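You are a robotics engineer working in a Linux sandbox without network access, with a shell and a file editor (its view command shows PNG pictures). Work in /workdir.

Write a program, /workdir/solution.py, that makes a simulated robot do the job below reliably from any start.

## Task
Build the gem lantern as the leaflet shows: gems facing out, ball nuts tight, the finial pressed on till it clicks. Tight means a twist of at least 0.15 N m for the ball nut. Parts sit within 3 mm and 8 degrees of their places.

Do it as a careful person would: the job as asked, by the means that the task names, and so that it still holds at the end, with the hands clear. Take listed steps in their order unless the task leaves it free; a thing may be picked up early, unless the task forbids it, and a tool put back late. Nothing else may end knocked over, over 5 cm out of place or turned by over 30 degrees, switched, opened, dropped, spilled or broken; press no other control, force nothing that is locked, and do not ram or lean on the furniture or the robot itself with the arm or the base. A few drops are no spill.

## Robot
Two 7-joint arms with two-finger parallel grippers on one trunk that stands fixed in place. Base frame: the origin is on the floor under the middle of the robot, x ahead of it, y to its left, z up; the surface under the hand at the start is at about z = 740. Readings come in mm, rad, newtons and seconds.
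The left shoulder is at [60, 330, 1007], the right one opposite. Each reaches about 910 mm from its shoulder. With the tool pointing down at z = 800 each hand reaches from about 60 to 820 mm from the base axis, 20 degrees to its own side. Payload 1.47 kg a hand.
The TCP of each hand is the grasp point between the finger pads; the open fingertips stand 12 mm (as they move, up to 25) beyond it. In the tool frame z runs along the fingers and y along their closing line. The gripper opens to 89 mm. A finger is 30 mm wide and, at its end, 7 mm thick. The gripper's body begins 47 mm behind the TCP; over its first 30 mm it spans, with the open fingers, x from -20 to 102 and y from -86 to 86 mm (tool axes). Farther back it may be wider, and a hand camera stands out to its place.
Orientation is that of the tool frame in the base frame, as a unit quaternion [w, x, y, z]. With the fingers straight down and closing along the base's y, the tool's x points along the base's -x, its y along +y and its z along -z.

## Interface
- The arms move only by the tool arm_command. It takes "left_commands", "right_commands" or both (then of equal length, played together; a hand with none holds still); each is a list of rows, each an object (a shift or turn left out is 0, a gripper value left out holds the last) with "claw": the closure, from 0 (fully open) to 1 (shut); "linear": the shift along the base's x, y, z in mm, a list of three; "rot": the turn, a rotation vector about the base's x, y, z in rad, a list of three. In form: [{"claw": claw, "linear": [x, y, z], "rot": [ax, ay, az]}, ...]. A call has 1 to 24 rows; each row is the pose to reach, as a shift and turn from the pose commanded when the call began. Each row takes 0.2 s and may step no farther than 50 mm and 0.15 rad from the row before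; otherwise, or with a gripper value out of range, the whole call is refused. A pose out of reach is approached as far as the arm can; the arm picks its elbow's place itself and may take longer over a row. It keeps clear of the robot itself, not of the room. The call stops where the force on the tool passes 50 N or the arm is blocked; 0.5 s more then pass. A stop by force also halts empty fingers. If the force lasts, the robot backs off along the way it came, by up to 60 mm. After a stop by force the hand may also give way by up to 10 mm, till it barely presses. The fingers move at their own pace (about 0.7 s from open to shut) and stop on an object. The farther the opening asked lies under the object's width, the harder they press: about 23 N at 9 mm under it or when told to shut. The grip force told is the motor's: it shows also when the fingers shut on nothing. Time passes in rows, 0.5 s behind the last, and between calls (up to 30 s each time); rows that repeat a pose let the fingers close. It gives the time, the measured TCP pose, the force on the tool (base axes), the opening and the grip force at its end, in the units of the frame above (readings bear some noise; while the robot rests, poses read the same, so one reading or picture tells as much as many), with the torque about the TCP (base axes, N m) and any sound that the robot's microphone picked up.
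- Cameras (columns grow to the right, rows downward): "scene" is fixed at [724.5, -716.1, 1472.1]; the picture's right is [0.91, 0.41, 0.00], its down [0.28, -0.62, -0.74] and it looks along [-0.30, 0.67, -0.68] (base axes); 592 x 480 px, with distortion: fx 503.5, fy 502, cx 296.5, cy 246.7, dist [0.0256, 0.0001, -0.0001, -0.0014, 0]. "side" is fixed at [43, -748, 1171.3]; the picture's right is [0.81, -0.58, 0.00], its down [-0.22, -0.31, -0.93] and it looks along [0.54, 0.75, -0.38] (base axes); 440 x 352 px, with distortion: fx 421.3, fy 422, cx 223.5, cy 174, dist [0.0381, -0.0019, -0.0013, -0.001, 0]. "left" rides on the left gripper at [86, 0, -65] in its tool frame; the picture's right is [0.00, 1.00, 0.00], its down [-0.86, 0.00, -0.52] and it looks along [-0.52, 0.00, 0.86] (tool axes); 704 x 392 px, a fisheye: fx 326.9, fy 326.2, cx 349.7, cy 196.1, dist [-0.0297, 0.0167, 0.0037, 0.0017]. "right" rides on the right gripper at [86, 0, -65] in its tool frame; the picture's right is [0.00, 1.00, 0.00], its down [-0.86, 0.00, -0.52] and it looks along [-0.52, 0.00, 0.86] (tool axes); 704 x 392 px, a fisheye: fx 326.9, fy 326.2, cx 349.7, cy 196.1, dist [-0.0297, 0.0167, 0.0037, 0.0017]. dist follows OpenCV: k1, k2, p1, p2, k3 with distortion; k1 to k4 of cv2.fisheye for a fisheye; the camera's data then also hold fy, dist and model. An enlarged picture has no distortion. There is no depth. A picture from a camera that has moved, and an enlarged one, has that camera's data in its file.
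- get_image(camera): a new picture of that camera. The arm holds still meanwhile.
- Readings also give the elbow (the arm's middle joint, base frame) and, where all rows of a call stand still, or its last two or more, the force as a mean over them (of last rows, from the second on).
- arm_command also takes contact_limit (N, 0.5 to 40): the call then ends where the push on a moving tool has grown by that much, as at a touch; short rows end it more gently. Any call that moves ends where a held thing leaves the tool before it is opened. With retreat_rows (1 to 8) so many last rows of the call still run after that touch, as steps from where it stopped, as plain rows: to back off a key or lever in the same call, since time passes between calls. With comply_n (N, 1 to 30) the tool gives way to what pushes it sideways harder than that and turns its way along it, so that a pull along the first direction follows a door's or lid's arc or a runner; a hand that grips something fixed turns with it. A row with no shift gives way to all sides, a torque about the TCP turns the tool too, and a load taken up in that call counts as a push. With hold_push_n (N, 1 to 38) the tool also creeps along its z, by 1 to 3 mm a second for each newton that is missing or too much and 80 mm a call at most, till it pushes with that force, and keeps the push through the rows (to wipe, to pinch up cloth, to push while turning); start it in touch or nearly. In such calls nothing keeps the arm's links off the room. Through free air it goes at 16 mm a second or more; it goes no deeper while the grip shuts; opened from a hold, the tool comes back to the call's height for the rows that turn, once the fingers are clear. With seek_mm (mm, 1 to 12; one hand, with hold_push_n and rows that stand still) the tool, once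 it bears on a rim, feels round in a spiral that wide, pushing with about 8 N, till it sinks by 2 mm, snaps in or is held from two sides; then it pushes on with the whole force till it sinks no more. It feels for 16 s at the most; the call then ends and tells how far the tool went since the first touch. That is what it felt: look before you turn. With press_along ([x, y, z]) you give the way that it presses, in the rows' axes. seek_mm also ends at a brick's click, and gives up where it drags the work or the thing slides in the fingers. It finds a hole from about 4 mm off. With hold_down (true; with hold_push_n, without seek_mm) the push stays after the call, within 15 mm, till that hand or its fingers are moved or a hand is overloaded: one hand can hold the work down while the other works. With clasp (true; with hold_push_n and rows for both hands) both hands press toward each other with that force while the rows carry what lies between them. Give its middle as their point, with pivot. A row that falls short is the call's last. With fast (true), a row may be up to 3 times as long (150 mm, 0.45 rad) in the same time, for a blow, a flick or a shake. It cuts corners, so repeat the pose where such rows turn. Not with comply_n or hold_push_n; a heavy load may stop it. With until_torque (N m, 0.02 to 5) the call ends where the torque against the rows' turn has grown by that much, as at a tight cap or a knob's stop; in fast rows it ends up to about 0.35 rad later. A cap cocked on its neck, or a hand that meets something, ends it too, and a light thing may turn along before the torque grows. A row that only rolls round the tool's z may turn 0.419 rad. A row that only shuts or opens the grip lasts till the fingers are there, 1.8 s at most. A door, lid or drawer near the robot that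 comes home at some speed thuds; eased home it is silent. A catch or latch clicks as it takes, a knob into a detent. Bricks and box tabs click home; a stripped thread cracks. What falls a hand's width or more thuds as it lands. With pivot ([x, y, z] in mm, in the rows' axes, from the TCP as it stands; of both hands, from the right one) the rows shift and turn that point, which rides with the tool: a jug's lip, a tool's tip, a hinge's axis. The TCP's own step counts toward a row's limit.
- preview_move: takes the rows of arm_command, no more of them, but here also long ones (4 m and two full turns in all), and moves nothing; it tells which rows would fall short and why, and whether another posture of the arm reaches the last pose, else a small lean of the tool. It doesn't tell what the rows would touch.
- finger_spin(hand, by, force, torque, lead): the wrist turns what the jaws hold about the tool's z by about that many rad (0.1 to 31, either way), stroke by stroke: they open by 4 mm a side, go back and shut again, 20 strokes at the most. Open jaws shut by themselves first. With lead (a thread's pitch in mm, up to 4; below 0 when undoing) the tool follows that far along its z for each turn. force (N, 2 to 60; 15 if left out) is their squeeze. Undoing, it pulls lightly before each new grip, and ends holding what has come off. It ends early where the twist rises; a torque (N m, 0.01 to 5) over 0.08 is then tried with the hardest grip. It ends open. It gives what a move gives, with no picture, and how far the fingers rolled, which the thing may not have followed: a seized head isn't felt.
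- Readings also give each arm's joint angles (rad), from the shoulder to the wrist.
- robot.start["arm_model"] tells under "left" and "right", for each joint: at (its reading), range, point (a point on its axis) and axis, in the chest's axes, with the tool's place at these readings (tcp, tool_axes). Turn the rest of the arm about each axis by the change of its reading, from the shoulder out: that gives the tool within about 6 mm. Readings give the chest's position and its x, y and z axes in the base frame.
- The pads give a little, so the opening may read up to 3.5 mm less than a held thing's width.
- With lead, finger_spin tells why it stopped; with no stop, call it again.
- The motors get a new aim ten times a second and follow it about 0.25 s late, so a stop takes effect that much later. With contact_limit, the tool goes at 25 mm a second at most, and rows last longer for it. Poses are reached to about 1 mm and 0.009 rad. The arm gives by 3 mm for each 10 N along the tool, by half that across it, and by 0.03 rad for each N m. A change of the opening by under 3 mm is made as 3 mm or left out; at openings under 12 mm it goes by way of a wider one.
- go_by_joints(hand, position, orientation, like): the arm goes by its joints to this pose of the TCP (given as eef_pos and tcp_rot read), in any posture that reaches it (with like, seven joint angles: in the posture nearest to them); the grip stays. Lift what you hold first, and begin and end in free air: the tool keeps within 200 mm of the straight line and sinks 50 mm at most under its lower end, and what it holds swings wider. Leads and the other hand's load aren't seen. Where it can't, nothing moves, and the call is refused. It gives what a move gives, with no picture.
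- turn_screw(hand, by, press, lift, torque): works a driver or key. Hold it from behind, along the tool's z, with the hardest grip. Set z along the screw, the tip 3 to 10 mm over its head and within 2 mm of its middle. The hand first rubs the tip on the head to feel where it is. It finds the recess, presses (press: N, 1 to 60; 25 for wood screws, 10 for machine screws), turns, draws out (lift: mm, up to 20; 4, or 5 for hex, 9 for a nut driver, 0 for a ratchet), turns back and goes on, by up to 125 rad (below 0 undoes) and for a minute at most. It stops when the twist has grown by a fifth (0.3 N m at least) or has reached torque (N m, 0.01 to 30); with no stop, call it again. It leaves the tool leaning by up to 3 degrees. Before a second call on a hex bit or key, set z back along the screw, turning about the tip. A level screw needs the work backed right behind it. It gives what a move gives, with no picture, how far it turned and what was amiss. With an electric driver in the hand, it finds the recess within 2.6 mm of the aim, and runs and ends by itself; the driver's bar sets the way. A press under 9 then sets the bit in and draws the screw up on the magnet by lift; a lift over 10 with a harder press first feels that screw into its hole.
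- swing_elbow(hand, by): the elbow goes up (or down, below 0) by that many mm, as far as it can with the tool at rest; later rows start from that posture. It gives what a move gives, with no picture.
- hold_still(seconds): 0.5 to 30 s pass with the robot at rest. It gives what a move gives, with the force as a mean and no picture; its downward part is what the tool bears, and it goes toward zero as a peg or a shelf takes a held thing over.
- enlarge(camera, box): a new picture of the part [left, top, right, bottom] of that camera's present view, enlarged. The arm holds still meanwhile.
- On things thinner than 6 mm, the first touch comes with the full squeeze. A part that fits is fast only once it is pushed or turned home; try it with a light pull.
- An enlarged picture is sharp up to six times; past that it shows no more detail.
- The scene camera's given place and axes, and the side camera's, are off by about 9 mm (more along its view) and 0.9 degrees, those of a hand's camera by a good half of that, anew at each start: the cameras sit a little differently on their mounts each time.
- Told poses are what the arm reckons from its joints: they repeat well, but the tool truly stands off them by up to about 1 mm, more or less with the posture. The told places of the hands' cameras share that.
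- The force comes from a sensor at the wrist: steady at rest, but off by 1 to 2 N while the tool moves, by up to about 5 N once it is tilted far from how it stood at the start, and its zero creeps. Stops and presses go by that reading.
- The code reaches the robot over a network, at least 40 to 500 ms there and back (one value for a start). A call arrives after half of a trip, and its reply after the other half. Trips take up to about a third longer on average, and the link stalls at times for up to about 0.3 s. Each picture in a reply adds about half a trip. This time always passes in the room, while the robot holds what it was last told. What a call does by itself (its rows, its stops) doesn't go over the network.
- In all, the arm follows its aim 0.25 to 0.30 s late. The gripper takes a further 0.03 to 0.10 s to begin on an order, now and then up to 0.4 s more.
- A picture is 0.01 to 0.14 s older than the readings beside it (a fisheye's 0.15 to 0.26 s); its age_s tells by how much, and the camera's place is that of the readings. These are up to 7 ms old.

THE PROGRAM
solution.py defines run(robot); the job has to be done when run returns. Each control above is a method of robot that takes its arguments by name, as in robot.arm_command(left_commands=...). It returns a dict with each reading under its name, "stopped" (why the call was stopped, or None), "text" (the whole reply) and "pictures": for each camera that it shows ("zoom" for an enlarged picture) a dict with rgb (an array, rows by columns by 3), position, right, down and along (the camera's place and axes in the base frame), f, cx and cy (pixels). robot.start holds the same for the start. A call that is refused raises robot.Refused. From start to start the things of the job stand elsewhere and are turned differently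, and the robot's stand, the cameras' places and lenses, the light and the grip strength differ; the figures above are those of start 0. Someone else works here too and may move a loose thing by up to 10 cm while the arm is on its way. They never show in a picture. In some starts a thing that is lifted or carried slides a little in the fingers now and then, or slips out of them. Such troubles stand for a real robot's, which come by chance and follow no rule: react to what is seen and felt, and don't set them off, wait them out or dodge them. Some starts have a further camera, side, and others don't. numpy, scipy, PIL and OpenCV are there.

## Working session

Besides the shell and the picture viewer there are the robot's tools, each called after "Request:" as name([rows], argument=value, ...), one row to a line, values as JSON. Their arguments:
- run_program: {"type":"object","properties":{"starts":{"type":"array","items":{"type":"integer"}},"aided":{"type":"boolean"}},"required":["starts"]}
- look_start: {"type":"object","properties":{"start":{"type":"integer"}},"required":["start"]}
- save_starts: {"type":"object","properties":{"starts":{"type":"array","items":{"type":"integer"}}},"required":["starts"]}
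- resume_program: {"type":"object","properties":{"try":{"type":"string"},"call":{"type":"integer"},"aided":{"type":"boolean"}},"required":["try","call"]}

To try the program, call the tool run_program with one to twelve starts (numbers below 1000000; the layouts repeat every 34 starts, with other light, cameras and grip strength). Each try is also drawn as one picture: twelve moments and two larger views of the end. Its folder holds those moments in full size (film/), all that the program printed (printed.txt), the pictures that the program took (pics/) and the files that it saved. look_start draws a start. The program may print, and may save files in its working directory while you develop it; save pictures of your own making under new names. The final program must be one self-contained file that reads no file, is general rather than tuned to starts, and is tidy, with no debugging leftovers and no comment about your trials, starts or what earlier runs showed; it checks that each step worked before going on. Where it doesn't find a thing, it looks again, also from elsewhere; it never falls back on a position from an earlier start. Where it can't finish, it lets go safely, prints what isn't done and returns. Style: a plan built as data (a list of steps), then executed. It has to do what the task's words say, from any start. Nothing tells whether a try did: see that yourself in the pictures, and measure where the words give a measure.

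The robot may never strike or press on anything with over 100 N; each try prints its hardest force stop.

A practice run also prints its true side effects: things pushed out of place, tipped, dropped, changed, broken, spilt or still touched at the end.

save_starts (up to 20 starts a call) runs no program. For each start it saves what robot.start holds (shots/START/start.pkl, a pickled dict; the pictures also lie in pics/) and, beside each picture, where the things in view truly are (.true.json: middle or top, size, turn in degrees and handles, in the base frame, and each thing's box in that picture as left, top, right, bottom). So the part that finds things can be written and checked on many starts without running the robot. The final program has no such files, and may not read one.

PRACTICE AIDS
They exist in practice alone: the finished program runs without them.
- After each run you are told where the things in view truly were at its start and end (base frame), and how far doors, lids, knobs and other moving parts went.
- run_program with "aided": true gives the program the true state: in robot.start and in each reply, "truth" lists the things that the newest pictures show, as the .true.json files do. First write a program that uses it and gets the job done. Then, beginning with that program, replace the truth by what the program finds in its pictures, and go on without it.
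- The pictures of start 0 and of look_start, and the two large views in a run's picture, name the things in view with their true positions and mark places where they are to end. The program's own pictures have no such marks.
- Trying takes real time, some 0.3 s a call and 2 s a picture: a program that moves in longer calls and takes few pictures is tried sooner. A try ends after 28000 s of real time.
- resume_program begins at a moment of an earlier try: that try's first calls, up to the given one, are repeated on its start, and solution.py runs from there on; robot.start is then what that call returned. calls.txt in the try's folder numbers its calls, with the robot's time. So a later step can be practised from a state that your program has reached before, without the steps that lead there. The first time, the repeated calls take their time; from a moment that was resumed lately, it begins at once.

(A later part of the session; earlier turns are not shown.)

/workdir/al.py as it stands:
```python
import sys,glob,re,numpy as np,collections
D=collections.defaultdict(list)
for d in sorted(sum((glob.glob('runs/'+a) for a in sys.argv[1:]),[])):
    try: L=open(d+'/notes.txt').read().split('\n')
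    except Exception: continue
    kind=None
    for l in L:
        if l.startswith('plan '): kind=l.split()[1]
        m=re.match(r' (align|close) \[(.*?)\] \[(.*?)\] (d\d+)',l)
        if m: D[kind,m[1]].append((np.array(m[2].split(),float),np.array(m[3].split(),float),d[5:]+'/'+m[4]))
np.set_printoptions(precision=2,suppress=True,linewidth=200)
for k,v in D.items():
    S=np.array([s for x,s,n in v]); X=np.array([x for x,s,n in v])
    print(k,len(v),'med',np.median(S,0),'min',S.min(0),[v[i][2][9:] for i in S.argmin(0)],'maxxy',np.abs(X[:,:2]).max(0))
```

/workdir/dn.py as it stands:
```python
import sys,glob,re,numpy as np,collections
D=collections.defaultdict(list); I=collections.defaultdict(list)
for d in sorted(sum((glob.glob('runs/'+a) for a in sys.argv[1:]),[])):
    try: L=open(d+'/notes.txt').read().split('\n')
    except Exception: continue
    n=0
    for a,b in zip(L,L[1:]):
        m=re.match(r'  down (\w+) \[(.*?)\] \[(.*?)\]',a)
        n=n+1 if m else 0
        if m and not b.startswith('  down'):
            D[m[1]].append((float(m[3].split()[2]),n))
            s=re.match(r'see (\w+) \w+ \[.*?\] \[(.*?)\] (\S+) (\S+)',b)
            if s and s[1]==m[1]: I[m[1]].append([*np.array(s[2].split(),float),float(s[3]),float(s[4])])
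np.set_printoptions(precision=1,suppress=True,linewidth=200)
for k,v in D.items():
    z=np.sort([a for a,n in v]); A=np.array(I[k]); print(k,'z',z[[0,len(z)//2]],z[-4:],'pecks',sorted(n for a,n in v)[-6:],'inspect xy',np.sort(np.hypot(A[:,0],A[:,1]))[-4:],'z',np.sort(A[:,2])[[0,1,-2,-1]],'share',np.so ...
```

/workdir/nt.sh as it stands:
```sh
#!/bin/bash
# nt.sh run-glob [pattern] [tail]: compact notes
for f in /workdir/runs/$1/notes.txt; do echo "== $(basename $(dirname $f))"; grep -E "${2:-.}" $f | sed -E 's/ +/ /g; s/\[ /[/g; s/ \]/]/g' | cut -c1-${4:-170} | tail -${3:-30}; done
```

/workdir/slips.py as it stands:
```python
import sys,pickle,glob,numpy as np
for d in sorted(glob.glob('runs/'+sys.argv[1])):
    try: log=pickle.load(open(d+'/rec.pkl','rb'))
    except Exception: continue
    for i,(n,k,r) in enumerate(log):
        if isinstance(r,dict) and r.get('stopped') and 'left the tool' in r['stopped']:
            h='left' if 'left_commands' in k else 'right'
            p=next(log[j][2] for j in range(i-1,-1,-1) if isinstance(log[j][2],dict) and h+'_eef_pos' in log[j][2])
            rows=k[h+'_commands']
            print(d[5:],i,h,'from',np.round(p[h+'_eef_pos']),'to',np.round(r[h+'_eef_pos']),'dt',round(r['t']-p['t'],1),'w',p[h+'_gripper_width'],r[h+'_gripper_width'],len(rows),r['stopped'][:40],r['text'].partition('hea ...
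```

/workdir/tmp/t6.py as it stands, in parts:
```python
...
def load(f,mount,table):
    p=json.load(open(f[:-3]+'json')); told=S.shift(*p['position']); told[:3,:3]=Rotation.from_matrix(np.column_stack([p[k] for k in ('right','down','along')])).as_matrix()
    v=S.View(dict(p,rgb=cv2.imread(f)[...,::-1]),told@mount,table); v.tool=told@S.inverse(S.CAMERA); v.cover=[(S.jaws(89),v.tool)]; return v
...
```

View /workdir/tmp/m.png

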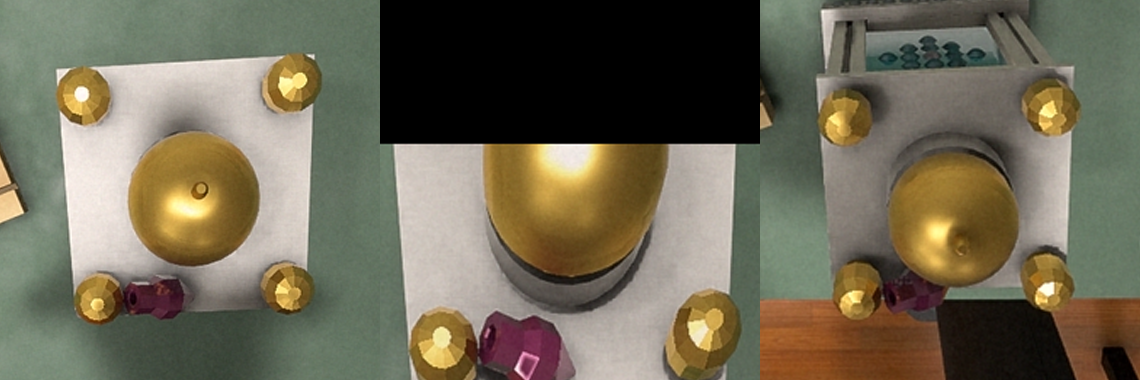

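Request:
run_program(starts=[200,201,202,203,204,205,206,210,217,225,229,232])

```text
start 200: the program ran to its end; ended at 1829 s after 782 calls; force stops 0; side effects: none; picture: runs/031_start200/film.png
truly, at the start (base frame, mm): lantern base middle [705.0, 149.0, 804.0], turned 49.0 degrees; grooved post middle [579.0, 493.0, 802.0], turned -92.0 degrees; gem pane middle [608.0, 332.0, 793.0], turned -90.0 degrees; grooved post middle [631.0, 491.0, 802.0], turned -92.0 degrees; gem pane middle [656.0, 332.0, 793.0], turned -90.0 degrees; grooved post middle [683.0, 489.0, 802.0], turned -92.0 degrees; gem pane middle [752.0, 331.0, 793.0], turned -90.0 degrees; grooved post middle [735.0, 487.0, 802.0], turned -92.0 degrees; gem pane middle [704.0, 332.0, 793.0], turned -90.0 degrees; votive holder middle [589.0, -215.0, 756.0], turned 28.0 degrees; votive candle middle [680.0, 20.0, 779.0], turned -120.0 degrees; lantern top middle [525.0, -61.0, 749.0], turned -177.0 degrees; lantern dome middle [655.0, -57.0, 762.0], turned 80.0 degrees; ball nut middle [823.0, -61.0, 752.0], turned -3.0 degrees; ball nut middle [843.0, -13.0, 752.0], turned -25.0 degrees; ball nut middle [762.0, -228.0, 752.0], turned 157.0 degrees
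truly, at the end (base frame, mm): lantern base middle [643.0, 185.0, 804.0], turned 49.0 degrees; grooved post middle [638.0, 247.0, 804.0], turned -41.0 degrees; gem pane middle [609.0, 215.0, 805.0], turned -131.0 degrees; grooved post middle [581.0, 181.0, 804.0], turned -42.0 degrees; gem pane middle [613.0, 151.0, 805.0], turned -41.0 degrees; grooved post middle [647.0, 123.0, 804.0], turned -41.0 degrees; gem pane middle [678.0, 155.0, 805.0], turned 49.0 degrees; grooved post middle [705.0, 189.0, 804.0], turned -41.0 degrees; gem pane middle [673.0, 219.0, 805.0], turned 139.0 degrees; votive holder middle [643.0, 185.0, 774.0], turned 109.0 degrees; votive candle middle [644.0, 185.0, 801.0], turned -101.0 degrees; lantern top middle [643.0, 185.0, 863.0], turned -131.0 degrees; lantern dome middle [655.0, -57.0, 762.0], turned 80.0 degrees; ball nut middle [846.0, -38.0, 752.0], turned 12.0 degrees; ball nut middle [845.0, -6.0, 752.0], turned -12.0 degrees; ball nut middle [581.0, 181.0, 871.0], turned 161.0 degrees
Could not fit a nut: the nut lies out of reach.
Not done: fit a nut; tighten a nut; fit a nut; tighten a nut; fit a dome; fit a finial; press home a finial

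start 201: the program ran to its end; ended at 2002 s after 876 calls; force stops 0; side effects: none; picture: runs/031_start201/film.png
truly, at the start (base frame, mm): lantern base middle [501.0, 42.0, 804.0], turned 108.0 degrees; grooved post middle [554.0, 340.0, 802.0], turned -79.0 degrees; gem pane middle [587.0, 188.0, 793.0], turned -79.0 degrees; grooved post middle [605.0, 350.0, 802.0], turned -79.0 degrees; gem pane middle [634.0, 197.0, 793.0], turned -79.0 degrees; grooved post middle [656.0, 360.0, 802.0], turned -79.0 degrees; gem pane middle [728.0, 216.0, 793.0], turned -79.0 degrees; grooved post middle [707.0, 370.0, 802.0], turned -79.0 degrees; gem pane middle [681.0, 206.0, 793.0], turned -79.0 degrees; votive holder middle [763.0, -69.0, 756.0], turned -42.0 degrees; votive candle middle [731.0, -234.0, 779.0], turned -33.0 degrees; lantern top middle [508.0, -134.0, 749.0], turned -90.0 degrees; lantern dome middle [670.0, -126.0, 762.0], turned -130.0 degrees; ball nut middle [791.0, -352.0, 752.0], turned 179.0 degrees; ball nut middle [578.0, -243.0, 752.0], turned 169.0 degrees; ball nut middle [751.0, -135.0, 752.0], turned 6.0 degrees
truly, at the end (base frame, mm): lantern base middle [502.0, 42.0, 804.0], turned 108.0 degrees; grooved post middle [531.0, 98.0, 804.0], turned -71.0 degrees; gem pane middle [489.0, 85.0, 805.0], turned -162.0 degrees; grooved post middle [447.0, 71.0, 804.0], turned -160.0 degrees; gem pane middle [459.0, 28.0, 805.0], turned -72.0 degrees; grooved post middle [474.0, -13.0, 804.0], turned -71.0 degrees; gem pane middle [516.0, -1.0, 805.0], turned 18.0 degrees; grooved post middle [558.0, 14.0, 804.0], turned -72.0 degrees; gem pane middle [545.0, 57.0, 805.0], turned 107.0 degrees; votive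 holder middle [503.0, 42.0, 774.0], turned -39.0 degrees; votive candle middle [503.0, 42.0, 801.0], turned 0.0 degrees; lantern top middle [503.0, 43.0, 863.0], turned -72.0 degrees; lantern dome middle [503.0, 43.0, 887.0], turned -129.0 degrees; ball nut middle [558.0, 14.0, 871.0], turned 136.0 degrees; ball nut middle [531.0, 98.0, 871.0], turned 163.0 degrees; ball nut middle [474.0, -13.0, 871.0], turned -48.0 degrees
The lantern is built.

start 202: the program ran to its end; ended at 1984 s after 829 calls; force stops 0; side effects: none; picture: runs/031_start202/film.png
truly, at the start (base frame, mm): lantern base middle [660.0, 39.0, 804.0], turned -55.0 degrees; grooved post middle [525.0, 349.0, 802.0], turned -86.0 degrees; gem pane middle [507.0, 227.0, 793.0], turned -101.0 degrees; grooved post middle [577.0, 352.0, 802.0], turned -86.0 degrees; gem pane middle [554.0, 218.0, 793.0], turned -101.0 degrees; grooved post middle [629.0, 356.0, 802.0], turned -86.0 degrees; gem pane middle [648.0, 201.0, 793.0], turned -101.0 degrees; grooved post middle [680.0, 359.0, 802.0], turned -86.0 degrees; gem pane middle [601.0, 210.0, 793.0], turned -101.0 degrees; votive holder middle [522.0, -36.0, 756.0], turned -151.0 degrees; votive candle middle [591.0, -339.0, 779.0], turned -132.0 degrees; lantern top middle [607.0, -203.0, 749.0], turned -24.0 degrees; lantern dome middle [858.0, -294.0, 762.0], turned 36.0 degrees; ball nut middle [788.0, -162.0, 752.0], turned 12.0 degrees; ball nut middle [475.0, -199.0, 752.0], turned 99.0 degrees; ball nut middle [738.0, -292.0, 752.0], turned 115.0 degrees
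truly, at the end (base frame, mm): lantern base middle [592.0, 50.0, 804.0], turned -54.0 degrees; grooved post middle [602.0, 111.0, 804.0], turned -54.0 degrees; gem pane middle [566.0, 87.0, 805.0], turned -144.0 degrees; grooved post middle [530.0, 60.0, 804.0], turned -56.0 degrees; gem pane middle [555.0, 23.0, 805.0], turned -54.0 degrees; grooved post middle [582.0, -11.0, 804.0], turned -56.0 degrees; gem pane middle [619.0, 13.0, 805.0], turned 36.0 degrees; grooved post middle [653.0, 40.0, 804.0], turned -54.0 degrees; gem pane middle [629.0, 76.0, 805.0], turned 126.0 degrees; votive holder middle [593.0, 50.0, 774.0], turned -115.0 degrees; votive candle middle [593.0, 50.0, 801.0], turned -127.0 degrees; lantern top middle [592.0, 51.0, 863.0], turned -54.0 degrees; lantern dome middle [592.0, 51.0, 887.0], turned 13.0 degrees; ball nut middle [653.0, 40.0, 871.0], turned -27.0 degrees; ball nut middle [602.0, 112.0, 871.0], turned 121.0 degrees; ball nut middle [582.0, -11.0, 871.0], turned 107.0 degrees
The lantern is built.

start 203: the program ran to its end; ended at 1970 s after 850 calls; force stops 0; side effects: none; picture: runs/031_start203/film.png
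truly, at the start (base frame, mm): lantern base middle [530.0, 37.0, 804.0], turned -154.0 degrees; grooved post middle [507.0, 338.0, 802.0], turned -69.0 degrees; gem pane middle [530.0, 240.0, 793.0], turned -96.0 degrees; grooved post middle [556.0, 357.0, 802.0], turned -69.0 degrees; gem pane middle [578.0, 235.0, 793.0], turned -96.0 degrees; grooved post middle [604.0, 376.0, 802.0], turned -69.0 degrees; gem pane middle [674.0, 225.0, 793.0], turned -96.0 degrees; grooved post middle [652.0, 395.0, 802.0], turned -69.0 degrees; gem pane middle [626.0, 230.0, 793.0], turned -96.0 degrees; votive holder middle [494.0, -382.0, 756.0], turned 144.0 degrees; votive candle middle [641.0, -276.0, 779.0], turned 170.0 degrees; lantern top middle [727.0, 25.0, 749.0], turned 53.0 degrees; lantern dome middle [538.0, -219.0, 762.0], turned 128.0 degrees; ball nut middle [679.0, -161.0, 752.0], turned 62.0 degrees; ball nut middle [735.0, -143.0, 752.0], turned -63.0 degrees; ball nut middle [805.0, -322.0, 752.0], turned -155.0 degrees
truly, at the end (base frame, mm): lantern base middle [530.0, 36.0, 804.0], turned -153.0 degrees; grooved post middle [549.0, 95.0, 804.0], turned -64.0 degrees; gem pane middle [510.0, 77.0, 805.0], turned -153.0 degrees; grooved post middle [471.0, 56.0, 804.0], turned -64.0 degrees; gem pane middle [489.0, 15.0, 805.0], turned -63.0 degrees; grooved post middle [510.0, -23.0, 804.0], turned -63.0 degrees; gem pane middle [550.0, -5.0, 805.0], turned 27.0 degrees; grooved post middle [589.0, 17.0, 804.0], turned -152.0 degrees; gem pane middle [570.0, 57.0, 805.0], turned 117.0 degrees; votive holder middle [530.0, 36.0, 774.0], turned 140.0 degrees; votive candle middle [530.0, 36.0, 801.0], turned 152.0 degrees; lantern top middle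 [531.0, 36.0, 863.0], turned 117.0 degrees; lantern dome middle [531.0, 37.0, 887.0], turned 140.0 degrees; ball nut middle [549.0, 96.0, 871.0], turned 39.0 degrees; ball nut middle [511.0, -23.0, 871.0], turned -80.0 degrees; ball nut middle [589.0, 17.0, 871.0], turned 142.0 degrees
The lantern is built.

start 204: the program ran to its end; ended at 2403 s after 1044 calls; force stops 0; side effects: none; picture: runs/031_start204/film.png
truly, at the start (base frame, mm): lantern base middle [682.0, 92.0, 804.0], turned -114.0 degrees; grooved post middle [472.0, 397.0, 802.0], turned -72.0 degrees; gem pane middle [446.0, 285.0, 793.0], turned -88.0 degrees; grooved post middle [521.0, 414.0, 802.0], turned -72.0 degrees; gem pane middle [494.0, 287.0, 793.0], turned -88.0 degrees; grooved post middle [570.0, 430.0, 802.0], turned -72.0 degrees; gem pane middle [590.0, 290.0, 793.0], turned -88.0 degrees; grooved post middle [619.0, 446.0, 802.0], turned -72.0 degrees; gem pane middle [542.0, 288.0, 793.0], turned -88.0 degrees; votive holder middle [676.0, -75.0, 756.0], turned 73.0 degrees; votive candle middle [779.0, -281.0, 779.0], turned 120.0 degrees; lantern top middle [484.0, -8.0, 749.0], turned -155.0 degrees; lantern dome middle [435.0, -337.0, 762.0], turned -138.0 degrees; ball nut middle [586.0, -316.0, 752.0], turned -24.0 degrees; ball nut middle [586.0, -374.0, 752.0], turned -92.0 degrees; ball nut middle [844.0, -129.0, 752.0], turned 117.0 degrees
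truly, at the end (base frame, mm): lantern base middle [623.0, 115.0, 804.0], turned -114.0 degrees; grooved post middle [600.0, 173.0, 804.0], turned -23.0 degrees; gem pane middle [665.0, 97.0, 805.0], turned 66.0 degrees; grooved post middle [565.0, 93.0, 804.0], turned -26.0 degrees; gem pane middle [604.0, 74.0, 805.0], turned -24.0 degrees; grooved post middle [645.0, 57.0, 804.0], turned -24.0 degrees; gem pane middle [581.0, 133.0, 805.0], turned -114.0 degrees; grooved post middle [681.0, 138.0, 804.0], turned -23.0 degrees; gem pane middle [641.0, 157.0, 805.0], turned 157.0 degrees; votive holder middle [623.0, 115.0, 774.0], turned 112.0 degrees; votive candle middle [624.0, 115.0, 801.0], turned -159.0 degrees; lantern top middle [622.0, 116.0, 863.0], turned -114.0 degrees; lantern dome middle [623.0, 116.0, 887.0], turned -101.0 degrees; ball nut middle [645.0, 57.0, 871.0], turned -16.0 degrees; ball nut middle [565.0, 93.0, 871.0], turned -85.0 degrees; ball nut middle [681.0, 138.0, 871.0], turned 111.0 degrees
The lantern is built.

start 205: the program ran to its end; ended at 1993 s after 872 calls; force stops 0; side effects: none; picture: runs/031_start205/film.png
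truly, at the start (base frame, mm): lantern base middle [625.0, 169.0, 804.0], turned -176.0 degrees; grooved post middle [554.0, 433.0, 802.0], turned -65.0 degrees; gem pane middle [559.0, 309.0, 793.0], turned -90.0 degrees; grooved post middle [601.0, 455.0, 802.0], turned -65.0 degrees; gem pane middle [607.0, 309.0, 793.0], turned -90.0 degrees; grooved post middle [648.0, 477.0, 802.0], turned -65.0 degrees; gem pane middle [703.0, 309.0, 793.0], turned -90.0 degrees; grooved post middle [695.0, 499.0, 802.0], turned -65.0 degrees; gem pane middle [655.0, 309.0, 793.0], turned -90.0 degrees; votive holder middle [588.0, -3.0, 756.0], turned 104.0 degrees; votive candle middle [673.0, 56.0, 779.0], turned 56.0 degrees; lantern top middle [444.0, 85.0, 749.0], turned -105.0 degrees; lantern dome middle [429.0, -126.0, 762.0], turned -103.0 degrees; ball nut middle [792.0, -137.0, 752.0], turned 97.0 degrees; ball nut middle [507.0, -128.0, 752.0], turned 19.0 degrees; ball nut middle [630.0, -268.0, 752.0], turned 41.0 degrees
truly, at the end (base frame, mm): lantern base middle [626.0, 171.0, 804.0], turned -177.0 degrees; grooved post middle [667.0, 217.0, 804.0], turned 7.0 degrees; gem pane middle [623.0, 216.0, 805.0], turned -177.0 degrees; grooved post middle [579.0, 212.0, 804.0], turned -88.0 degrees; gem pane middle [580.0, 168.0, 805.0], turned -87.0 degrees; grooved post middle [584.0, 124.0, 804.0], turned -86.0 degrees; gem pane middle [629.0, 125.0, 805.0], turned 3.0 degrees; grooved post middle [672.0, 129.0, 804.0], turned -86.0 degrees; gem pane middle [671.0, 173.0, 805.0], turned 93.0 degrees; votive holder middle [626.0, 170.0, 774.0], turned 123.0 degrees; votive candle middle [627.0, 170.0, 801.0], turned 105.0 degrees; lantern top middle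 [626.0, 171.0, 863.0], turned -87.0 degrees; lantern dome middle [626.0, 170.0, 887.0], turned -52.0 degrees; ball nut middle [672.0, 130.0, 871.0], turned 85.0 degrees; ball nut middle [667.0, 217.0, 871.0], turned 38.0 degrees; ball nut middle [584.0, 124.0, 871.0], turned 40.0 degrees
The lantern is built.

start 206: the program ran to its end; ended at 1971 s after 820 calls; force stops 0; side effects: none; picture: runs/031_start206/film.png
truly, at the start (base frame, mm): lantern base middle [677.0, 54.0, 804.0], turned 118.0 degrees; grooved post middle [543.0, 373.0, 802.0], turned -83.0 degrees; gem pane middle [561.0, 239.0, 793.0], turned -102.0 degrees; grooved post middle [595.0, 379.0, 802.0], turned -83.0 degrees; gem pane middle [608.0, 229.0, 793.0], turned -102.0 degrees; grooved post middle [646.0, 385.0, 802.0], turned -83.0 degrees; gem pane middle [702.0, 209.0, 793.0], turned -102.0 degrees; grooved post middle [698.0, 392.0, 802.0], turned -83.0 degrees; gem pane middle [655.0, 219.0, 793.0], turned -102.0 degrees; votive holder middle [590.0, -254.0, 756.0], turned 146.0 degrees; votive candle middle [660.0, -142.0, 779.0], turned 73.0 degrees; lantern top middle [438.0, -61.0, 749.0], turned -7.0 degrees; lantern dome middle [666.0, -213.0, 762.0], turned -5.0 degrees; ball nut middle [444.0, -164.0, 752.0], turned 8.0 degrees; ball nut middle [521.0, -271.0, 752.0], turned -18.0 degrees; ball nut middle [550.0, 44.0, 752.0], turned 35.0 degrees
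truly, at the end (base frame, mm): lantern base middle [627.0, 73.0, 804.0], turned 118.0 degrees; grooved post middle [645.0, 133.0, 804.0], turned -150.0 degrees; gem pane middle [605.0, 113.0, 805.0], turned -152.0 degrees; grooved post middle [567.0, 91.0, 804.0], turned -60.0 degrees; gem pane middle [587.0, 52.0, 805.0], turned -62.0 degrees; grooved post middle [609.0, 14.0, 804.0], turned -62.0 degrees; gem pane middle [649.0, 33.0, 805.0], turned 28.0 degrees; grooved post middle [686.0, 55.0, 804.0], turned -153.0 degrees; gem pane middle [667.0, 94.0, 805.0], turned 118.0 degrees; votive holder middle [627.0, 73.0, 774.0], turned 131.0 degrees; votive candle middle [627.0, 73.0, 801.0], turned 40.0 degrees; lantern top middle [627.0, 73.0, 863.0], turned 28.0 degrees; lantern dome middle [627.0, 73.0, 887.0], turned 24.0 degrees; ball nut middle [567.0, 91.0, 871.0], turned 5.0 degrees; ball nut middle [686.0, 55.0, 871.0], turned -19.0 degrees; ball nut middle [644.0, 133.0, 871.0], turned 52.0 degrees
The lantern is built.

start 210: the program ran to its end; ended at 1851 s after 788 calls; force stops 0; side effects: none; picture: runs/031_start210/film.png
truly, at the start (base frame, mm): lantern base middle [566.0, 73.0, 804.0], turned -5.0 degrees; grooved post middle [543.0, 424.0, 802.0], turned -101.0 degrees; gem pane middle [534.0, 257.0, 793.0], turned -77.0 degrees; grooved post middle [594.0, 414.0, 802.0], turned -101.0 degrees; gem pane middle [581.0, 267.0, 793.0], turned -77.0 degrees; grooved post middle [644.0, 404.0, 802.0], turned -101.0 degrees; gem pane middle [675.0, 289.0, 793.0], turned -77.0 degrees; grooved post middle [695.0, 393.0, 802.0], turned -101.0 degrees; gem pane middle [628.0, 278.0, 793.0], turned -77.0 degrees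; votive holder middle [733.0, 148.0, 756.0], turned -111.0 degrees; votive candle middle [721.0, 2.0, 779.0], turned 109.0 degrees; lantern top middle [508.0, -130.0, 749.0], turned -20.0 degrees; lantern dome middle [641.0, -233.0, 762.0], turned 101.0 degrees; ball nut middle [778.0, -371.0, 752.0], turned -12.0 degrees; ball nut middle [754.0, -104.0, 752.0], turned -178.0 degrees; ball nut middle [704.0, -135.0, 752.0], turned 36.0 degrees
truly, at the end (base frame, mm): lantern base middle [565.0, 71.0, 804.0], turned -4.0 degrees; grooved post middle [518.0, 31.0, 804.0], turned -97.0 degrees; gem pane middle [609.0, 67.0, 805.0], turned 86.0 degrees; grooved post middle [524.0, 119.0, 804.0], turned -92.0 degrees; gem pane middle [561.0, 26.0, 805.0], turned -4.0 degrees; grooved post middle [605.0, 24.0, 804.0], turned -94.0 degrees; gem pane middle [520.0, 74.0, 805.0], turned -94.0 degrees; grooved post middle [612.0, 112.0, 804.0], turned -94.0 degrees; gem pane middle [568.0, 117.0, 805.0], turned 175.0 degrees; votive holder middle [565.0, 71.0, 774.0], turned -115.0 degrees; votive candle middle [565.0, 71.0, 801.0], turned -150.0 degrees; lantern top middle [565.0, 71.0, 863.0], turned -5.0 degrees; lantern dome middle [565.0, 71.0, 887.0], turned 111.0 degrees; ball nut middle [605.0, 24.0, 871.0], turned -43.0 degrees; ball nut middle [612.0, 112.0, 871.0], turned 147.0 degrees; ball nut middle [524.0, 118.0, 871.0], turned 7.0 degrees
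The lantern is built.

start 217: the program ran to its end; ended at 2251 s after 826 calls; force stops 0; side effects: none; picture: runs/031_start217/film.png
truly, at the start (base frame, mm): lantern base middle [493.0, 51.0, 804.0], turned -46.0 degrees; grooved post middle [409.0, 347.0, 802.0], turned -73.0 degrees; gem pane middle [406.0, 242.0, 793.0], turned -106.0 degrees; grooved post middle [459.0, 363.0, 802.0], turned -73.0 degrees; gem pane middle [452.0, 228.0, 793.0], turned -106.0 degrees; grooved post middle [508.0, 378.0, 802.0], turned -73.0 degrees; gem pane middle [544.0, 201.0, 793.0], turned -106.0 degrees; grooved post middle [558.0, 393.0, 802.0], turned -73.0 degrees; gem pane middle [498.0, 215.0, 793.0], turned -106.0 degrees; votive holder middle [581.0, -82.0, 756.0], turned 18.0 degrees; votive candle middle [538.0, -242.0, 779.0], turned -92.0 degrees; lantern top middle [398.0, -196.0, 749.0], turned -32.0 degrees; lantern dome middle [661.0, -359.0, 762.0], turned 99.0 degrees; ball nut middle [480.0, -338.0, 752.0], turned 81.0 degrees; ball nut middle [516.0, -77.0, 752.0], turned 16.0 degrees; ball nut middle [461.0, -408.0, 752.0], turned 19.0 degrees
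truly, at the end (base frame, mm): lantern base middle [493.0, 50.0, 804.0], turned -46.0 degrees; grooved post middle [491.0, -12.0, 804.0], turned -46.0 degrees; gem pane middle [462.0, 83.0, 805.0], turned -136.0 degrees; grooved post middle [430.0, 51.0, 804.0], turned -48.0 degrees; gem pane middle [526.0, 81.0, 805.0], turned 134.0 degrees; grooved post middle [555.0, 49.0, 804.0], turned -46.0 degrees; gem pane middle [524.0, 17.0, 805.0], turned 44.0 degrees; grooved post middle [494.0, 112.0, 804.0], turned -136.0 degrees; gem pane middle [460.0, 18.0, 805.0], turned -46.0 degrees; votive holder middle [493.0, 51.0, 774.0], turned 17.0 degrees; votive candle middle [494.0, 51.0, 801.0], turned -93.0 degrees; lantern top middle [493.0, 50.0, 863.0], turned 44.0 degrees; lantern dome middle [494.0, 50.0, 887.0], turned 128.0 degrees; ball nut middle [491.0, -12.0, 871.0], turned 81.0 degrees; ball nut middle [555.0, 49.0, 871.0], turned 135.0 degrees; ball nut middle [494.0, 112.0, 871.0], turned 42.0 degrees
Could not fit a finial: the left arm stopped short: out of reach.
Not done: fit a finial; press home a finial

start 225: the program ran to its end; ended at 2272 s after 915 calls; force stops 0; side effects: none; picture: runs/031_start225/film.png
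truly, at the start (base frame, mm): lantern base middle [558.0, 149.0, 804.0], turned 93.0 degrees; grooved post middle [554.0, 477.0, 802.0], turned -83.0 degrees; gem pane middle [543.0, 291.0, 793.0], turned -70.0 degrees; grooved post middle [605.0, 483.0, 802.0], turned -83.0 degrees; gem pane middle [588.0, 308.0, 793.0], turned -70.0 degrees; grooved post middle [657.0, 490.0, 802.0], turned -83.0 degrees; gem pane middle [678.0, 340.0, 793.0], turned -70.0 degrees; grooved post middle [708.0, 496.0, 802.0], turned -83.0 degrees; gem pane middle [633.0, 324.0, 793.0], turned -70.0 degrees; votive holder middle [738.0, -38.0, 756.0], turned -64.0 degrees; votive candle middle [730.0, 141.0, 779.0], turned 123.0 degrees; lantern top middle [518.0, -55.0, 749.0], turned -90.0 degrees; lantern dome middle [816.0, -84.0, 762.0], turned 12.0 degrees; ball nut middle [728.0, -277.0, 752.0], turned 9.0 degrees; ball nut middle [486.0, -147.0, 752.0], turned 69.0 degrees; ball nut middle [459.0, 130.0, 752.0], turned 179.0 degrees
truly, at the end (base frame, mm): lantern base middle [559.0, 148.0, 804.0], turned 92.0 degrees; grooved post middle [601.0, 193.0, 804.0], turned -87.0 degrees; gem pane middle [558.0, 193.0, 805.0], turned -178.0 degrees; grooved post middle [513.0, 190.0, 804.0], turned -85.0 degrees; gem pane middle [514.0, 145.0, 805.0], turned -88.0 degrees; grooved post middle [517.0, 102.0, 804.0], turned -88.0 degrees; gem pane middle [561.0, 102.0, 805.0], turned 2.0 degrees; grooved post middle [605.0, 105.0, 804.0], turned -88.0 degrees; gem pane middle [605.0, 149.0, 805.0], turned 92.0 degrees; votive holder middle [559.0, 148.0, 774.0], turned -20.0 degrees; votive candle middle [559.0, 148.0, 801.0], turned 126.0 degrees; lantern top middle [559.0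, 148.0, 863.0], turned 3.0 degrees; lantern dome middle [559.0, 148.0, 887.0], turned -1.0 degrees; ball nut middle [516.0, 102.0, 871.0], turned -2.0 degrees; ball nut middle [601.0, 193.0, 871.0], turned 90.0 degrees; ball nut middle [604.0, 105.0, 871.0], turned -12.0 degrees
The lantern is built.

start 229: the program ran to its end; ended at 1985 s after 868 calls; force stops 0; side effects: none; picture: runs/031_start229/film.png
truly, at the start (base frame, mm): lantern base middle [559.0, 123.0, 804.0], turned -3.0 degrees; grooved post middle [591.0, 435.0, 802.0], turned -88.0 degrees; gem pane middle [556.0, 342.0, 793.0], turned -120.0 degrees; grooved post middle [643.0, 437.0, 802.0], turned -88.0 degrees; gem pane middle [598.0, 318.0, 793.0], turned -120.0 degrees; grooved post middle [695.0, 440.0, 802.0], turned -88.0 degrees; gem pane middle [681.0, 271.0, 793.0], turned -120.0 degrees; grooved post middle [746.0, 442.0, 802.0], turned -88.0 degrees; gem pane middle [639.0, 294.0, 793.0], turned -120.0 degrees; votive holder middle [688.0, 129.0, 756.0], turned -16.0 degrees; votive candle middle [723.0, -261.0, 779.0], turned -15.0 degrees; lantern top middle [550.0, -65.0, 749.0], turned 120.0 degrees; lantern dome middle [452.0, -281.0, 762.0], turned 96.0 degrees; ball nut middle [746.0, -70.0, 752.0], turned -169.0 degrees; ball nut middle [428.0, 8.0, 752.0], turned 117.0 degrees; ball nut middle [667.0, -46.0, 752.0], turned -57.0 degrees
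truly, at the end (base frame, mm): lantern base middle [560.0, 121.0, 804.0], turned -6.0 degrees; grooved post middle [521.0, 169.0, 804.0], turned -97.0 degrees; gem pane middle [515.0, 126.0, 805.0], turned -96.0 degrees; grooved post middle [512.0, 82.0, 804.0], turned -96.0 degrees; gem pane middle [565.0, 165.0, 805.0], turned 174.0 degrees; grooved post middle [599.0, 72.0, 804.0], turned -96.0 degrees; gem pane middle [606.0, 116.0, 805.0], turned 84.0 degrees; grooved post middle [609.0, 160.0, 804.0], turned -95.0 degrees; gem pane middle [556.0, 76.0, 805.0], turned -6.0 degrees; votive holder middle [560.0, 121.0, 774.0], turned -23.0 degrees; votive candle middle [561.0, 121.0, 801.0], turned 9.0 degrees; lantern top middle [560.0, 121.0, 863.0], turned 174.0 degrees; lantern dome middle [560.0, 122.0, 887.0], turned 106.0 degrees; ball nut middle [608.0, 160.0, 871.0], turned -179.0 degrees; ball nut middle [521.0, 169.0, 871.0], turned 113.0 degrees; ball nut middle [599.0, 73.0, 871.0], turned -91.0 degrees
The lantern is built.

start 232: the program ran to its end; ended at 2122 s after 784 calls; force stops 0; side effects: none; picture: runs/031_start232/film.png
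truly, at the start (base frame, mm): lantern base middle [466.0, 141.0, 804.0], turned 126.0 degrees; grooved post middle [527.0, 478.0, 802.0], turned -119.0 degrees; gem pane middle [545.0, 294.0, 793.0], turned -89.0 degrees; grooved post middle [572.0, 453.0, 802.0], turned -119.0 degrees; gem pane middle [593.0, 295.0, 793.0], turned -89.0 degrees; grooved post middle [618.0, 428.0, 802.0], turned -119.0 degrees; gem pane middle [689.0, 296.0, 793.0], turned -89.0 degrees; grooved post middle [663.0, 403.0, 802.0], turned -119.0 degrees; gem pane middle [641.0, 295.0, 793.0], turned -89.0 degrees; votive holder middle [674.0, -47.0, 756.0], turned -47.0 degrees; votive candle middle [699.0, 92.0, 779.0], turned -36.0 degrees; lantern top middle [461.0, -115.0, 749.0], turned 165.0 degrees; lantern dome middle [486.0, -241.0, 762.0], turned -102.0 degrees; ball nut middle [571.0, -279.0, 752.0], turned -135.0 degrees; ball nut middle [663.0, -124.0, 752.0], turned 170.0 degrees; ball nut middle [635.0, 156.0, 752.0], turned -120.0 degrees
truly, at the end (base frame, mm): lantern base middle [466.0, 141.0, 804.0], turned 127.0 degrees; grooved post middle [528.0, 132.0, 804.0], turned -142.0 degrees; gem pane middle [439.0, 177.0, 805.0], turned -142.0 degrees; grooved post middle [458.0, 79.0, 804.0], turned -53.0 degrees; gem pane middle [431.0, 113.0, 805.0], turned -53.0 degrees; grooved post middle [474.0, 203.0, 804.0], turned -54.0 degrees; gem pane middle [494.0, 105.0, 805.0], turned 37.0 degrees; grooved post middle [404.0, 149.0, 804.0], turned -143.0 degrees; gem pane middle [503.0, 168.0, 805.0], turned 128.0 degrees; votive holder middle [467.0, 141.0, 774.0], turned -70.0 degrees; votive candle middle [467.0, 140.0, 801.0], turned -29.0 degrees; lantern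 top middle [467.0, 141.0, 863.0], turned -143.0 degrees; lantern dome middle [467.0, 141.0, 887.0], turned -94.0 degrees; ball nut middle [405.0, 149.0, 871.0], turned -142.0 degrees; ball nut middle [528.0, 132.0, 871.0], turned 147.0 degrees; ball nut middle [475.0, 203.0, 871.0], turned -122.0 degrees
The lantern is built.
```

```bash
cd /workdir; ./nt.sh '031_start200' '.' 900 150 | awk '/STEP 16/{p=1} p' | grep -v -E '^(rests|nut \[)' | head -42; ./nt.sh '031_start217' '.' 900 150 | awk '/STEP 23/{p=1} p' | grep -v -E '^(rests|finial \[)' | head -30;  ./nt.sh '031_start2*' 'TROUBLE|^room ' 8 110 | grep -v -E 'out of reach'
```

```text
STEP 16 610 fit_part 177
plan nut 4.39 ('right', 22.4, 15) None
see nut right [761.52 -228.78 740.] [1.34 -0.97 0.] 0.0 1.0 d077
see nut right [761.92 -228.61 740.37] [0.4 0.17 0.37] 0.0 1.0 d078
 grip 22.8 [-0.8 0. 1.2] 25.4 14.7
 align [0.15 1.39 1.11 -0.14 0.07 -0.25 -0.3 -0.09 0.16 0. -0. -1.9 -0.37 -0.91 0.66] [0.94 0.33 0.94 0.82] d079
 close [0.56 0.18 0.85 0. 0. -0.04 -0.08 -0.01 0.01 0.01 0. -0.03 -0.23 -0.8 0.37] [0.97 0.2 1. 0.85] d080
 down nut [0. 0.] [-0.94 0.23 4.82] [-4.9 0.3 2.]
see nut right [581.15 180.31 864.15] [-1.06 -0.18 0.87] 0.0 1.0 d081
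STEP 17 645 tighten 186
see nut left [582.44 181.46 863.28] [0.23 0.96 0.] 0.0 1.0 d082
see nut left [582.75 181.5 863.15] [0.31 0.04 -0.13] 0.0 0.94 d083
spin fingers rolled: 14.992 | strokes: 6
see nut left [583.03 181.9 863.15] [0.28 0.4 0.] 0.0 0.75 d084
see nut left [582.3 181.31 861.72] [-0.73 -0.6 -1.43] 0.0 0.92 d085
spin fingers rolled: 14.992 | strokes: 6
see nut left [582.82 181.79 861.72] [0.51 0.48 0.] 0.0 0.9 d086
see nut left [582.19 181.16 859.91] [-0.63 -0.63 -1.81] 0.0 0.93 d087
spin fingers rolled: 8.255 | strokes: 5 | stopped: the twist at the wrist rose to the torque asked for
see nut left [580.99 180.54 858.17] [-1.19 -0.62 -1.74] 0.0 1.0 d088
 nut z [-1.21 0.05 -0.29]
STEP 18 684 fit_part 191
plan nut 7.66 ('right', 22.4, 30) None
see nut right [822.54 -62.15 740.] [-0.99 -1.78 0.] 0.0 1.0 d089
see nut right [823.1 -61.76 740.78] [0.56 0.39 0.78] 0.0 1.0 d090
 grip 22.4 [-1.3 0. 0.9] 24.7 30.11
TROUBLE 1685.9 the nut slipped out of the fingers
plan nut inf None None
drag nut [843. -38.36 751.11] [-53.13 -14.24 0.] inf left 13
TROUBLE 1758.3 the nut lies out of reach
dome [((0.93), 0.6, [652.0, -59.0], 0), ((0.4), (0.98), [663.0, -64.0], 142), ((0.94), (0.95), [652.0, -59.0], 0)]
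finial [((0.83), 0.6, [808.0, -119.0], 90), ((0.82), (0.91), [808.0, -119.0], 90), ((0.74), (0.89), [806.0, -120.0], 90)]
plan nut inf None None
drag nut [843.08 -38.53 751.11] [-53.13 -14.24 0.] inf left 14
TROUBLE 1828.3 the nut lies out of reach
plan nut inf None None
drag nut [843.08 -38.53 751.11] [-53.13 -14.24 0.] inf left 14
TROUBLE 1828.3 the nut lies out of reach
plan nut inf None None
drag nut [843.08 -38.53 751.11] [-53.13 -14.24 0.] inf left 14
TROUBLE 1828.3 the nut lies out of reach
STEP 19 782 withdraw 218
STEP 23 729 fit_part 204
plan finial 8.82 ('left', 20, 45) None
 again [-3.96 -18.61 -7.39] 33.13
TROUBLE 2037.8 the left arm stopped short: out of reach
plan finial 8.82 ('left', 20, 45) None
 again [0.44 -13.61 -3.79] 17.23
TROUBLE 2066.3 the left arm stopped short: out of reach
plan finial 9.34 ('left', 20, 35) None
examined [358.18 -319.58 750.3] 90.0 d109
plan finial 8.28 ('left', 20, 45) None
TROUBLE 2191.6 the left arm stopped short: out of reach
plan finial 8.28 ('left', 20, 45) None
 again [0.37 -28.25 -8.19] 34.41
TROUBLE 2241.8 the left arm stopped short: out of reach
TROUBLE 2243.3 the left arm stopped short: out of reach
STEP 24 821 withdraw 223
TROUBLE 2244.7 the left arm stopped short: out of reach
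TROUBLE 2246.1 the left arm stopped short: out of reach
TROUBLE 2247.6 the left arm stopped short: out of reach
TROUBLE 2249.0 the left arm stopped short: out of reach
TROUBLE 2250.6 the left arm stopped short: out of reach
== 031_start200
TROUBLE 742.4 the pane did not go in
TROUBLE 1685.9 the nut slipped out of the fingers
== 031_start201
TROUBLE 385.0 the post did not go in
== 031_start202
== 031_start203
TROUBLE 375.2 the post did not go in
== 031_start204
TROUBLE 937.1 the pane did not go in
== 031_start205
TROUBLE 1737.5 the dome is no longer where it was
== 031_start206
room nut [550.99 44.18 752.5] [422. 100.]
== 031_start210
== 031_start217
== 031_start225
TROUBLE 540.4 the pane slipped out of the fingers
== 031_start229
== 031_start232
```

```bash
cd /workdir && python3 - <<'EOF'
import pickle,numpy as np
np.set_printoptions(precision=2,suppress=True,linewidth=200)
log=pickle.load(open('runs/031_start217/rec.pkl','rb'))
for i in [*range(729,742),*range(812,826)]:
    n,k,r=log[i]
    if n=='enlarge': continue
    h=k.get('hand') or ('left' if 'left_commands' in k else 'right')
    if isinstance(r,str): print(i,n,r[:100]); continue
    extra=r['text'].split('chest axes')[1].split('\n',1)[-1].replace('\n',' | ')[:230] if 'short' in r['text'] or r['stopped'] else ''
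    print(i,n[:5],h[0],np.round(r[h+'_eef_pos']),np.array(r[h+'_joint angles']),np.round(r[h+'_elbow']),extra)
EOF
```

```text
730 arm_c l [ 452.  290. 1053.] [-0.53 -0.35  0.3   2.18  0.6   1.38  1.35] [  23.  290. 1300.] 
731 arm_c r [ 334. -504. 1046.] [-0.07 -0.58 -0.38  2.3  -0.21  1.39 -0.34] [ -61. -342. 1279.] 
732 arm_c r [ 330. -520. 1046.] [-0.07 -0.57 -0.42  2.29 -0.22  1.39 -0.39] [ -59. -343. 1280.] 
733 arm_c l [ 338. -221.  845.] [-0.98 -1.01  2.06  1.72  0.12  0.75  1.52] [ -46.   87. 1142.] : [[1.0, 0.0, 0.0], [0.0, 1.0, 0.0], [0.0, 0.0, 1.0]]
734 arm_c l [ 338. -221.  846.] [-0.98 -1.01  2.05  1.73  0.13  0.75  1.52] [ -46.   87. 1143.] : [[1.0, 0.0, 0.0], [0.0, 1.0, 0.0], [0.0, 0.0, 1.0]]
735 swing l [ 338. -221.  846.] [-1.42 -0.67  2.65  1.7  -0.62  0.86  1.98] [  53.  110. 1207.] 
736 arm_c l [ 332.  260. 1045.] [-1.68  1.24  2.56  2.52 -0.81  1.68  1.17] [  60.  594. 1145.] 
737 arm_c l [ 330.  520. 1045.] [-1.91  1.49  2.37  2.16 -0.98  2.15  0.47] [  -1.  615. 1068.] 
738 swing l [ 330.  520. 1046.] [-2.96  0.64  2.55  2.27 -0.34  1.44 -0.26] [ -73.  383. 1268.] 
739 go_by l [ 330.  520. 1047.] [-0.58 -0.51 -0.02  2.29 -0.01  1.36 -0.59] [ -22.  278. 1288.] 
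740 arm_c l [ 330.  520. 1046.] [-0.58 -0.51 -0.02  2.29 -0.01  1.36 -0.59] [ -22.  278. 1288.] 
741 arm_c l [ 334. -166.  858.] [ 0.74  0.53  0.65  1.87 -1.17  1.17  2.17] [ 174.  182. 1239.] 
813 swing l [ 334. -237.  838.] [-1.61 -0.68  2.91  1.62 -0.81  0.95  2.01] [  82.  106. 1202.] 
814 arm_c l [ 331.  254. 1045.] [-1.66  1.24  2.57  2.53 -0.82  1.68  1.16] [  65.  595. 1143.] 
815 arm_c l [ 329.  520. 1046.] [-1.9   1.5   2.38  2.16 -0.98  2.16  0.47] [   0.  616. 1065.] 
816 swing l [ 330.  520. 1046.] [-2.99  0.64  2.57  2.28 -0.33  1.43 -0.28] [ -73.  379. 1269.] 
817 go_by l [ 330.  520. 1046.] [-0.58 -0.51 -0.03  2.29 -0.01  1.36 -0.61] [ -22.  279. 1289.] 
818 arm_c l [ 342. -164.  856.] [ 0.55  0.58  0.83  1.88 -1.22  1.17  2.1 ] [ 201.  198. 1233.] 
819 arm_c l [ 346. -293.  821.] [ 0.96  1.02  0.67  1.24 -1.38  1.4   2.08] [ 187.   89. 1126.] : [[1.0, 0.0, 0.0], [0.0, 1.0, 0.0], [0.0, 0.0, 1.0]]
820 arm_c l [ 345. -293.  821.] [ 0.96  1.02  0.68  1.24 -1.38  1.4   2.08] [ 188.   89. 1127.] : [[1.0, 0.0, 0.0], [0.0, 1.0, 0.0], [0.0, 0.0, 1.0]]
821 arm_c l [ 345. -293.  821.] [ 0.96  1.02  0.68  1.24 -1.38  1.4   2.08] [ 188.   89. 1127.] : [[1.0, 0.0, 0.0], [0.0, 1.0, 0.0], [0.0, 0.0, 1.0]]
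822 arm_c l [ 345. -293.  821.] [ 0.96  1.02  0.68  1.24 -1.38  1.4   2.08] [ 188.   89. 1127.] : [[1.0, 0.0, 0.0], [0.0, 1.0, 0.0], [0.0, 0.0, 1.0]]
823 arm_c l [ 345. -293.  821.] [ 0.96  1.02  0.68  1.24 -1.38  1.4   2.08] [ 188.   89. 1127.] : [[1.0, 0.0, 0.0], [0.0, 1.0, 0.0], [0.0, 0.0, 1.0]]
824 arm_c l [ 345. -293.  821.] [ 0.96  1.02  0.68  1.24 -1.38  1.4   2.08] [ 188.   89. 1127.] : [[1.0, 0.0, 0.0], [0.0, 1.0, 0.0], [0.0, 0.0, 1.0]]
825 arm_c l [ 345. -293.  821.] [ 0.96  1.02  0.68  1.24 -1.38  1.4   2.08] [ 188.   89. 1127.] : [[1.0, 0.0, 0.0], [0.0, 1.0, 0.0], [0.0, 0.0, 1.0]]
```

View /workdir/runs/031_start217/film.png

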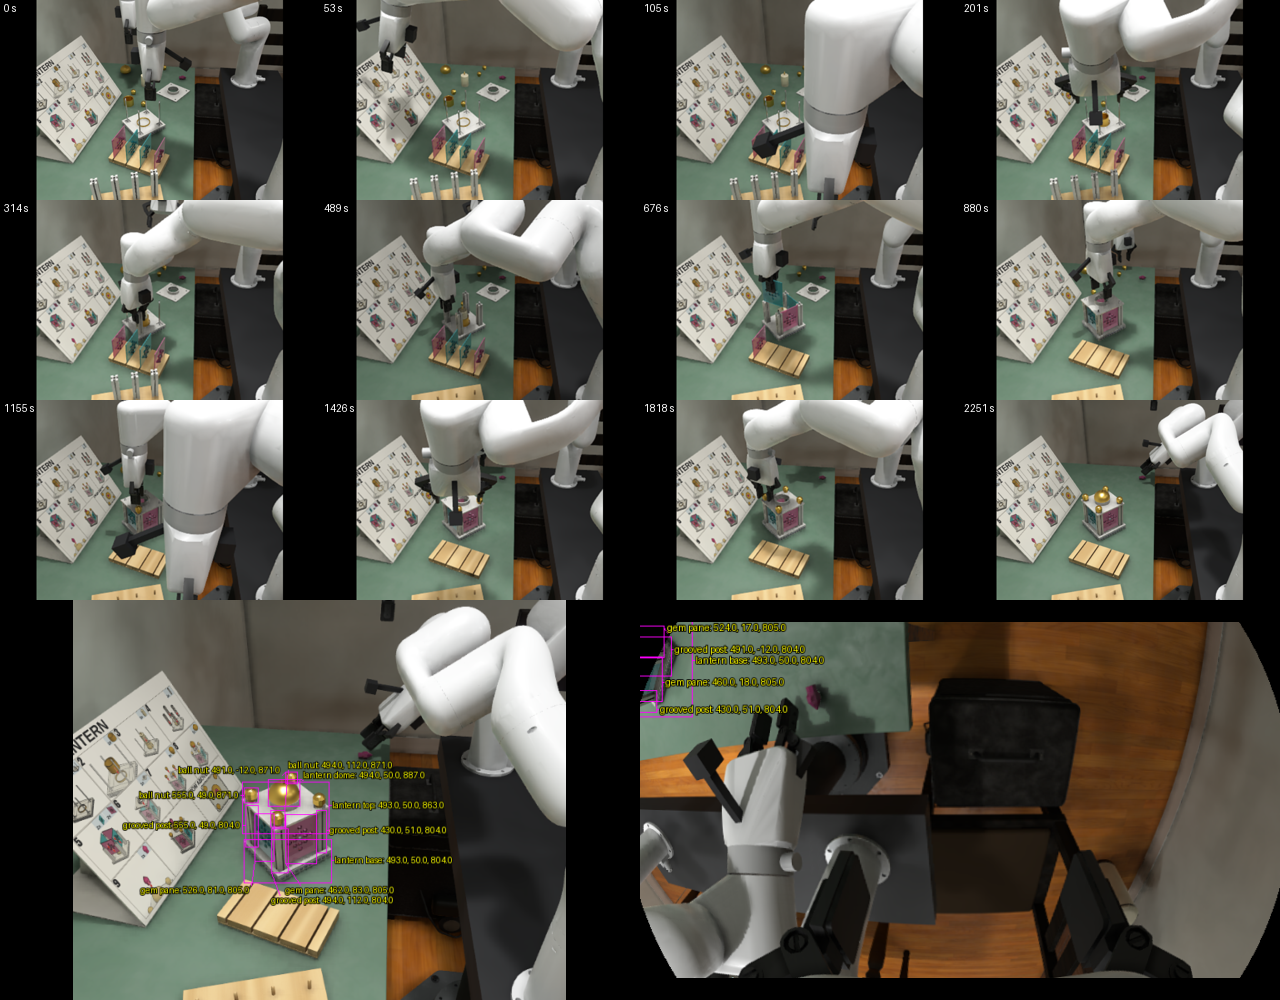

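```bash
cd /workdir && python3 - <<'EOF'
import pickle,numpy as np,glob,re
from scipy.spatial.transform import Rotation
np.set_printoptions(precision=2,suppress=True,linewidth=200)
log=pickle.load(open('runs/031_start217/rec.pkl','rb'))
for i in (733,819,821):
    n,k,r=log[i]; R=Rotation.from_quat(np.roll(r['left_tcp_rot'],-1)).as_matrix()
    print(i,np.round(r['left_eef_pos']-247*R[:,2]),R[:,2],[l[:420] for l in r['text'].split('\n') if 'short' in l])
print(log[821][1]['left_commands'][:3])
# all other falls-short
for d in sorted(glob.glob('runs/03[01]*/rec.pkl')):
    if '217' in d: continue
    for i,(n,k,r) in enumerate(pickle.load(open(d,'rb'))):
        if isinstance(r,dict) and 'short' in r.get('text',''):
            h=k.get('hand') or ('left' if 'left_commands' in k else 'right')
            print(d[5:17],i,n,h,np.round(r[h+'_eef_pos']),[l[:170] for l in r['text'].split('\n') if 'short' in l])
        if isinstance(r,str): print(d[5:17],i,n,r[:100])
EOF
```

```text
733 [ 170. -248. 1024.] [ 0.68  0.11 -0.72] ['left hand out of reach, approached as far as the arm can: row 20 (row 20: the arm would meet the other arm; short by 5.0 mm and 0.017 rad)']
819 [ 177. -317. 1000.] [ 0.68  0.1  -0.72] ['left hand out of reach, approached as far as the arm can: row 5 (row 5: the arm would meet the other arm; short by 4.0 mm and 0.0 rad)']
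821 [ 176. -317. 1000.] [ 0.68  0.1  -0.72] ['left hand out of reach, approached as far as the arm can: row 1 (row 1: the arm would meet the other arm; short by 10.0 mm and 0.0 rad)']
[{'linear': [0.0, 0.0, 9.66796875], 'rot': [-8.342067692693489e-17, 3.699513629821809e-16, -1.2611502213005488e-17]}, {'linear': [0.0, 0.0, 35.15625], 'rot': [-8.342067692693489e-17, 3.699513629821809e-16, -1.2611502213005488e-17]}, {'linear': [0.0, 0.0, 71.19140625], 'rot': [-8.342067692693489e-17, 3.699513629821809e-16, -1.2611502213005488e-17]}]
030_start194 475 go_by_joints it found no way there; nothing moved
```

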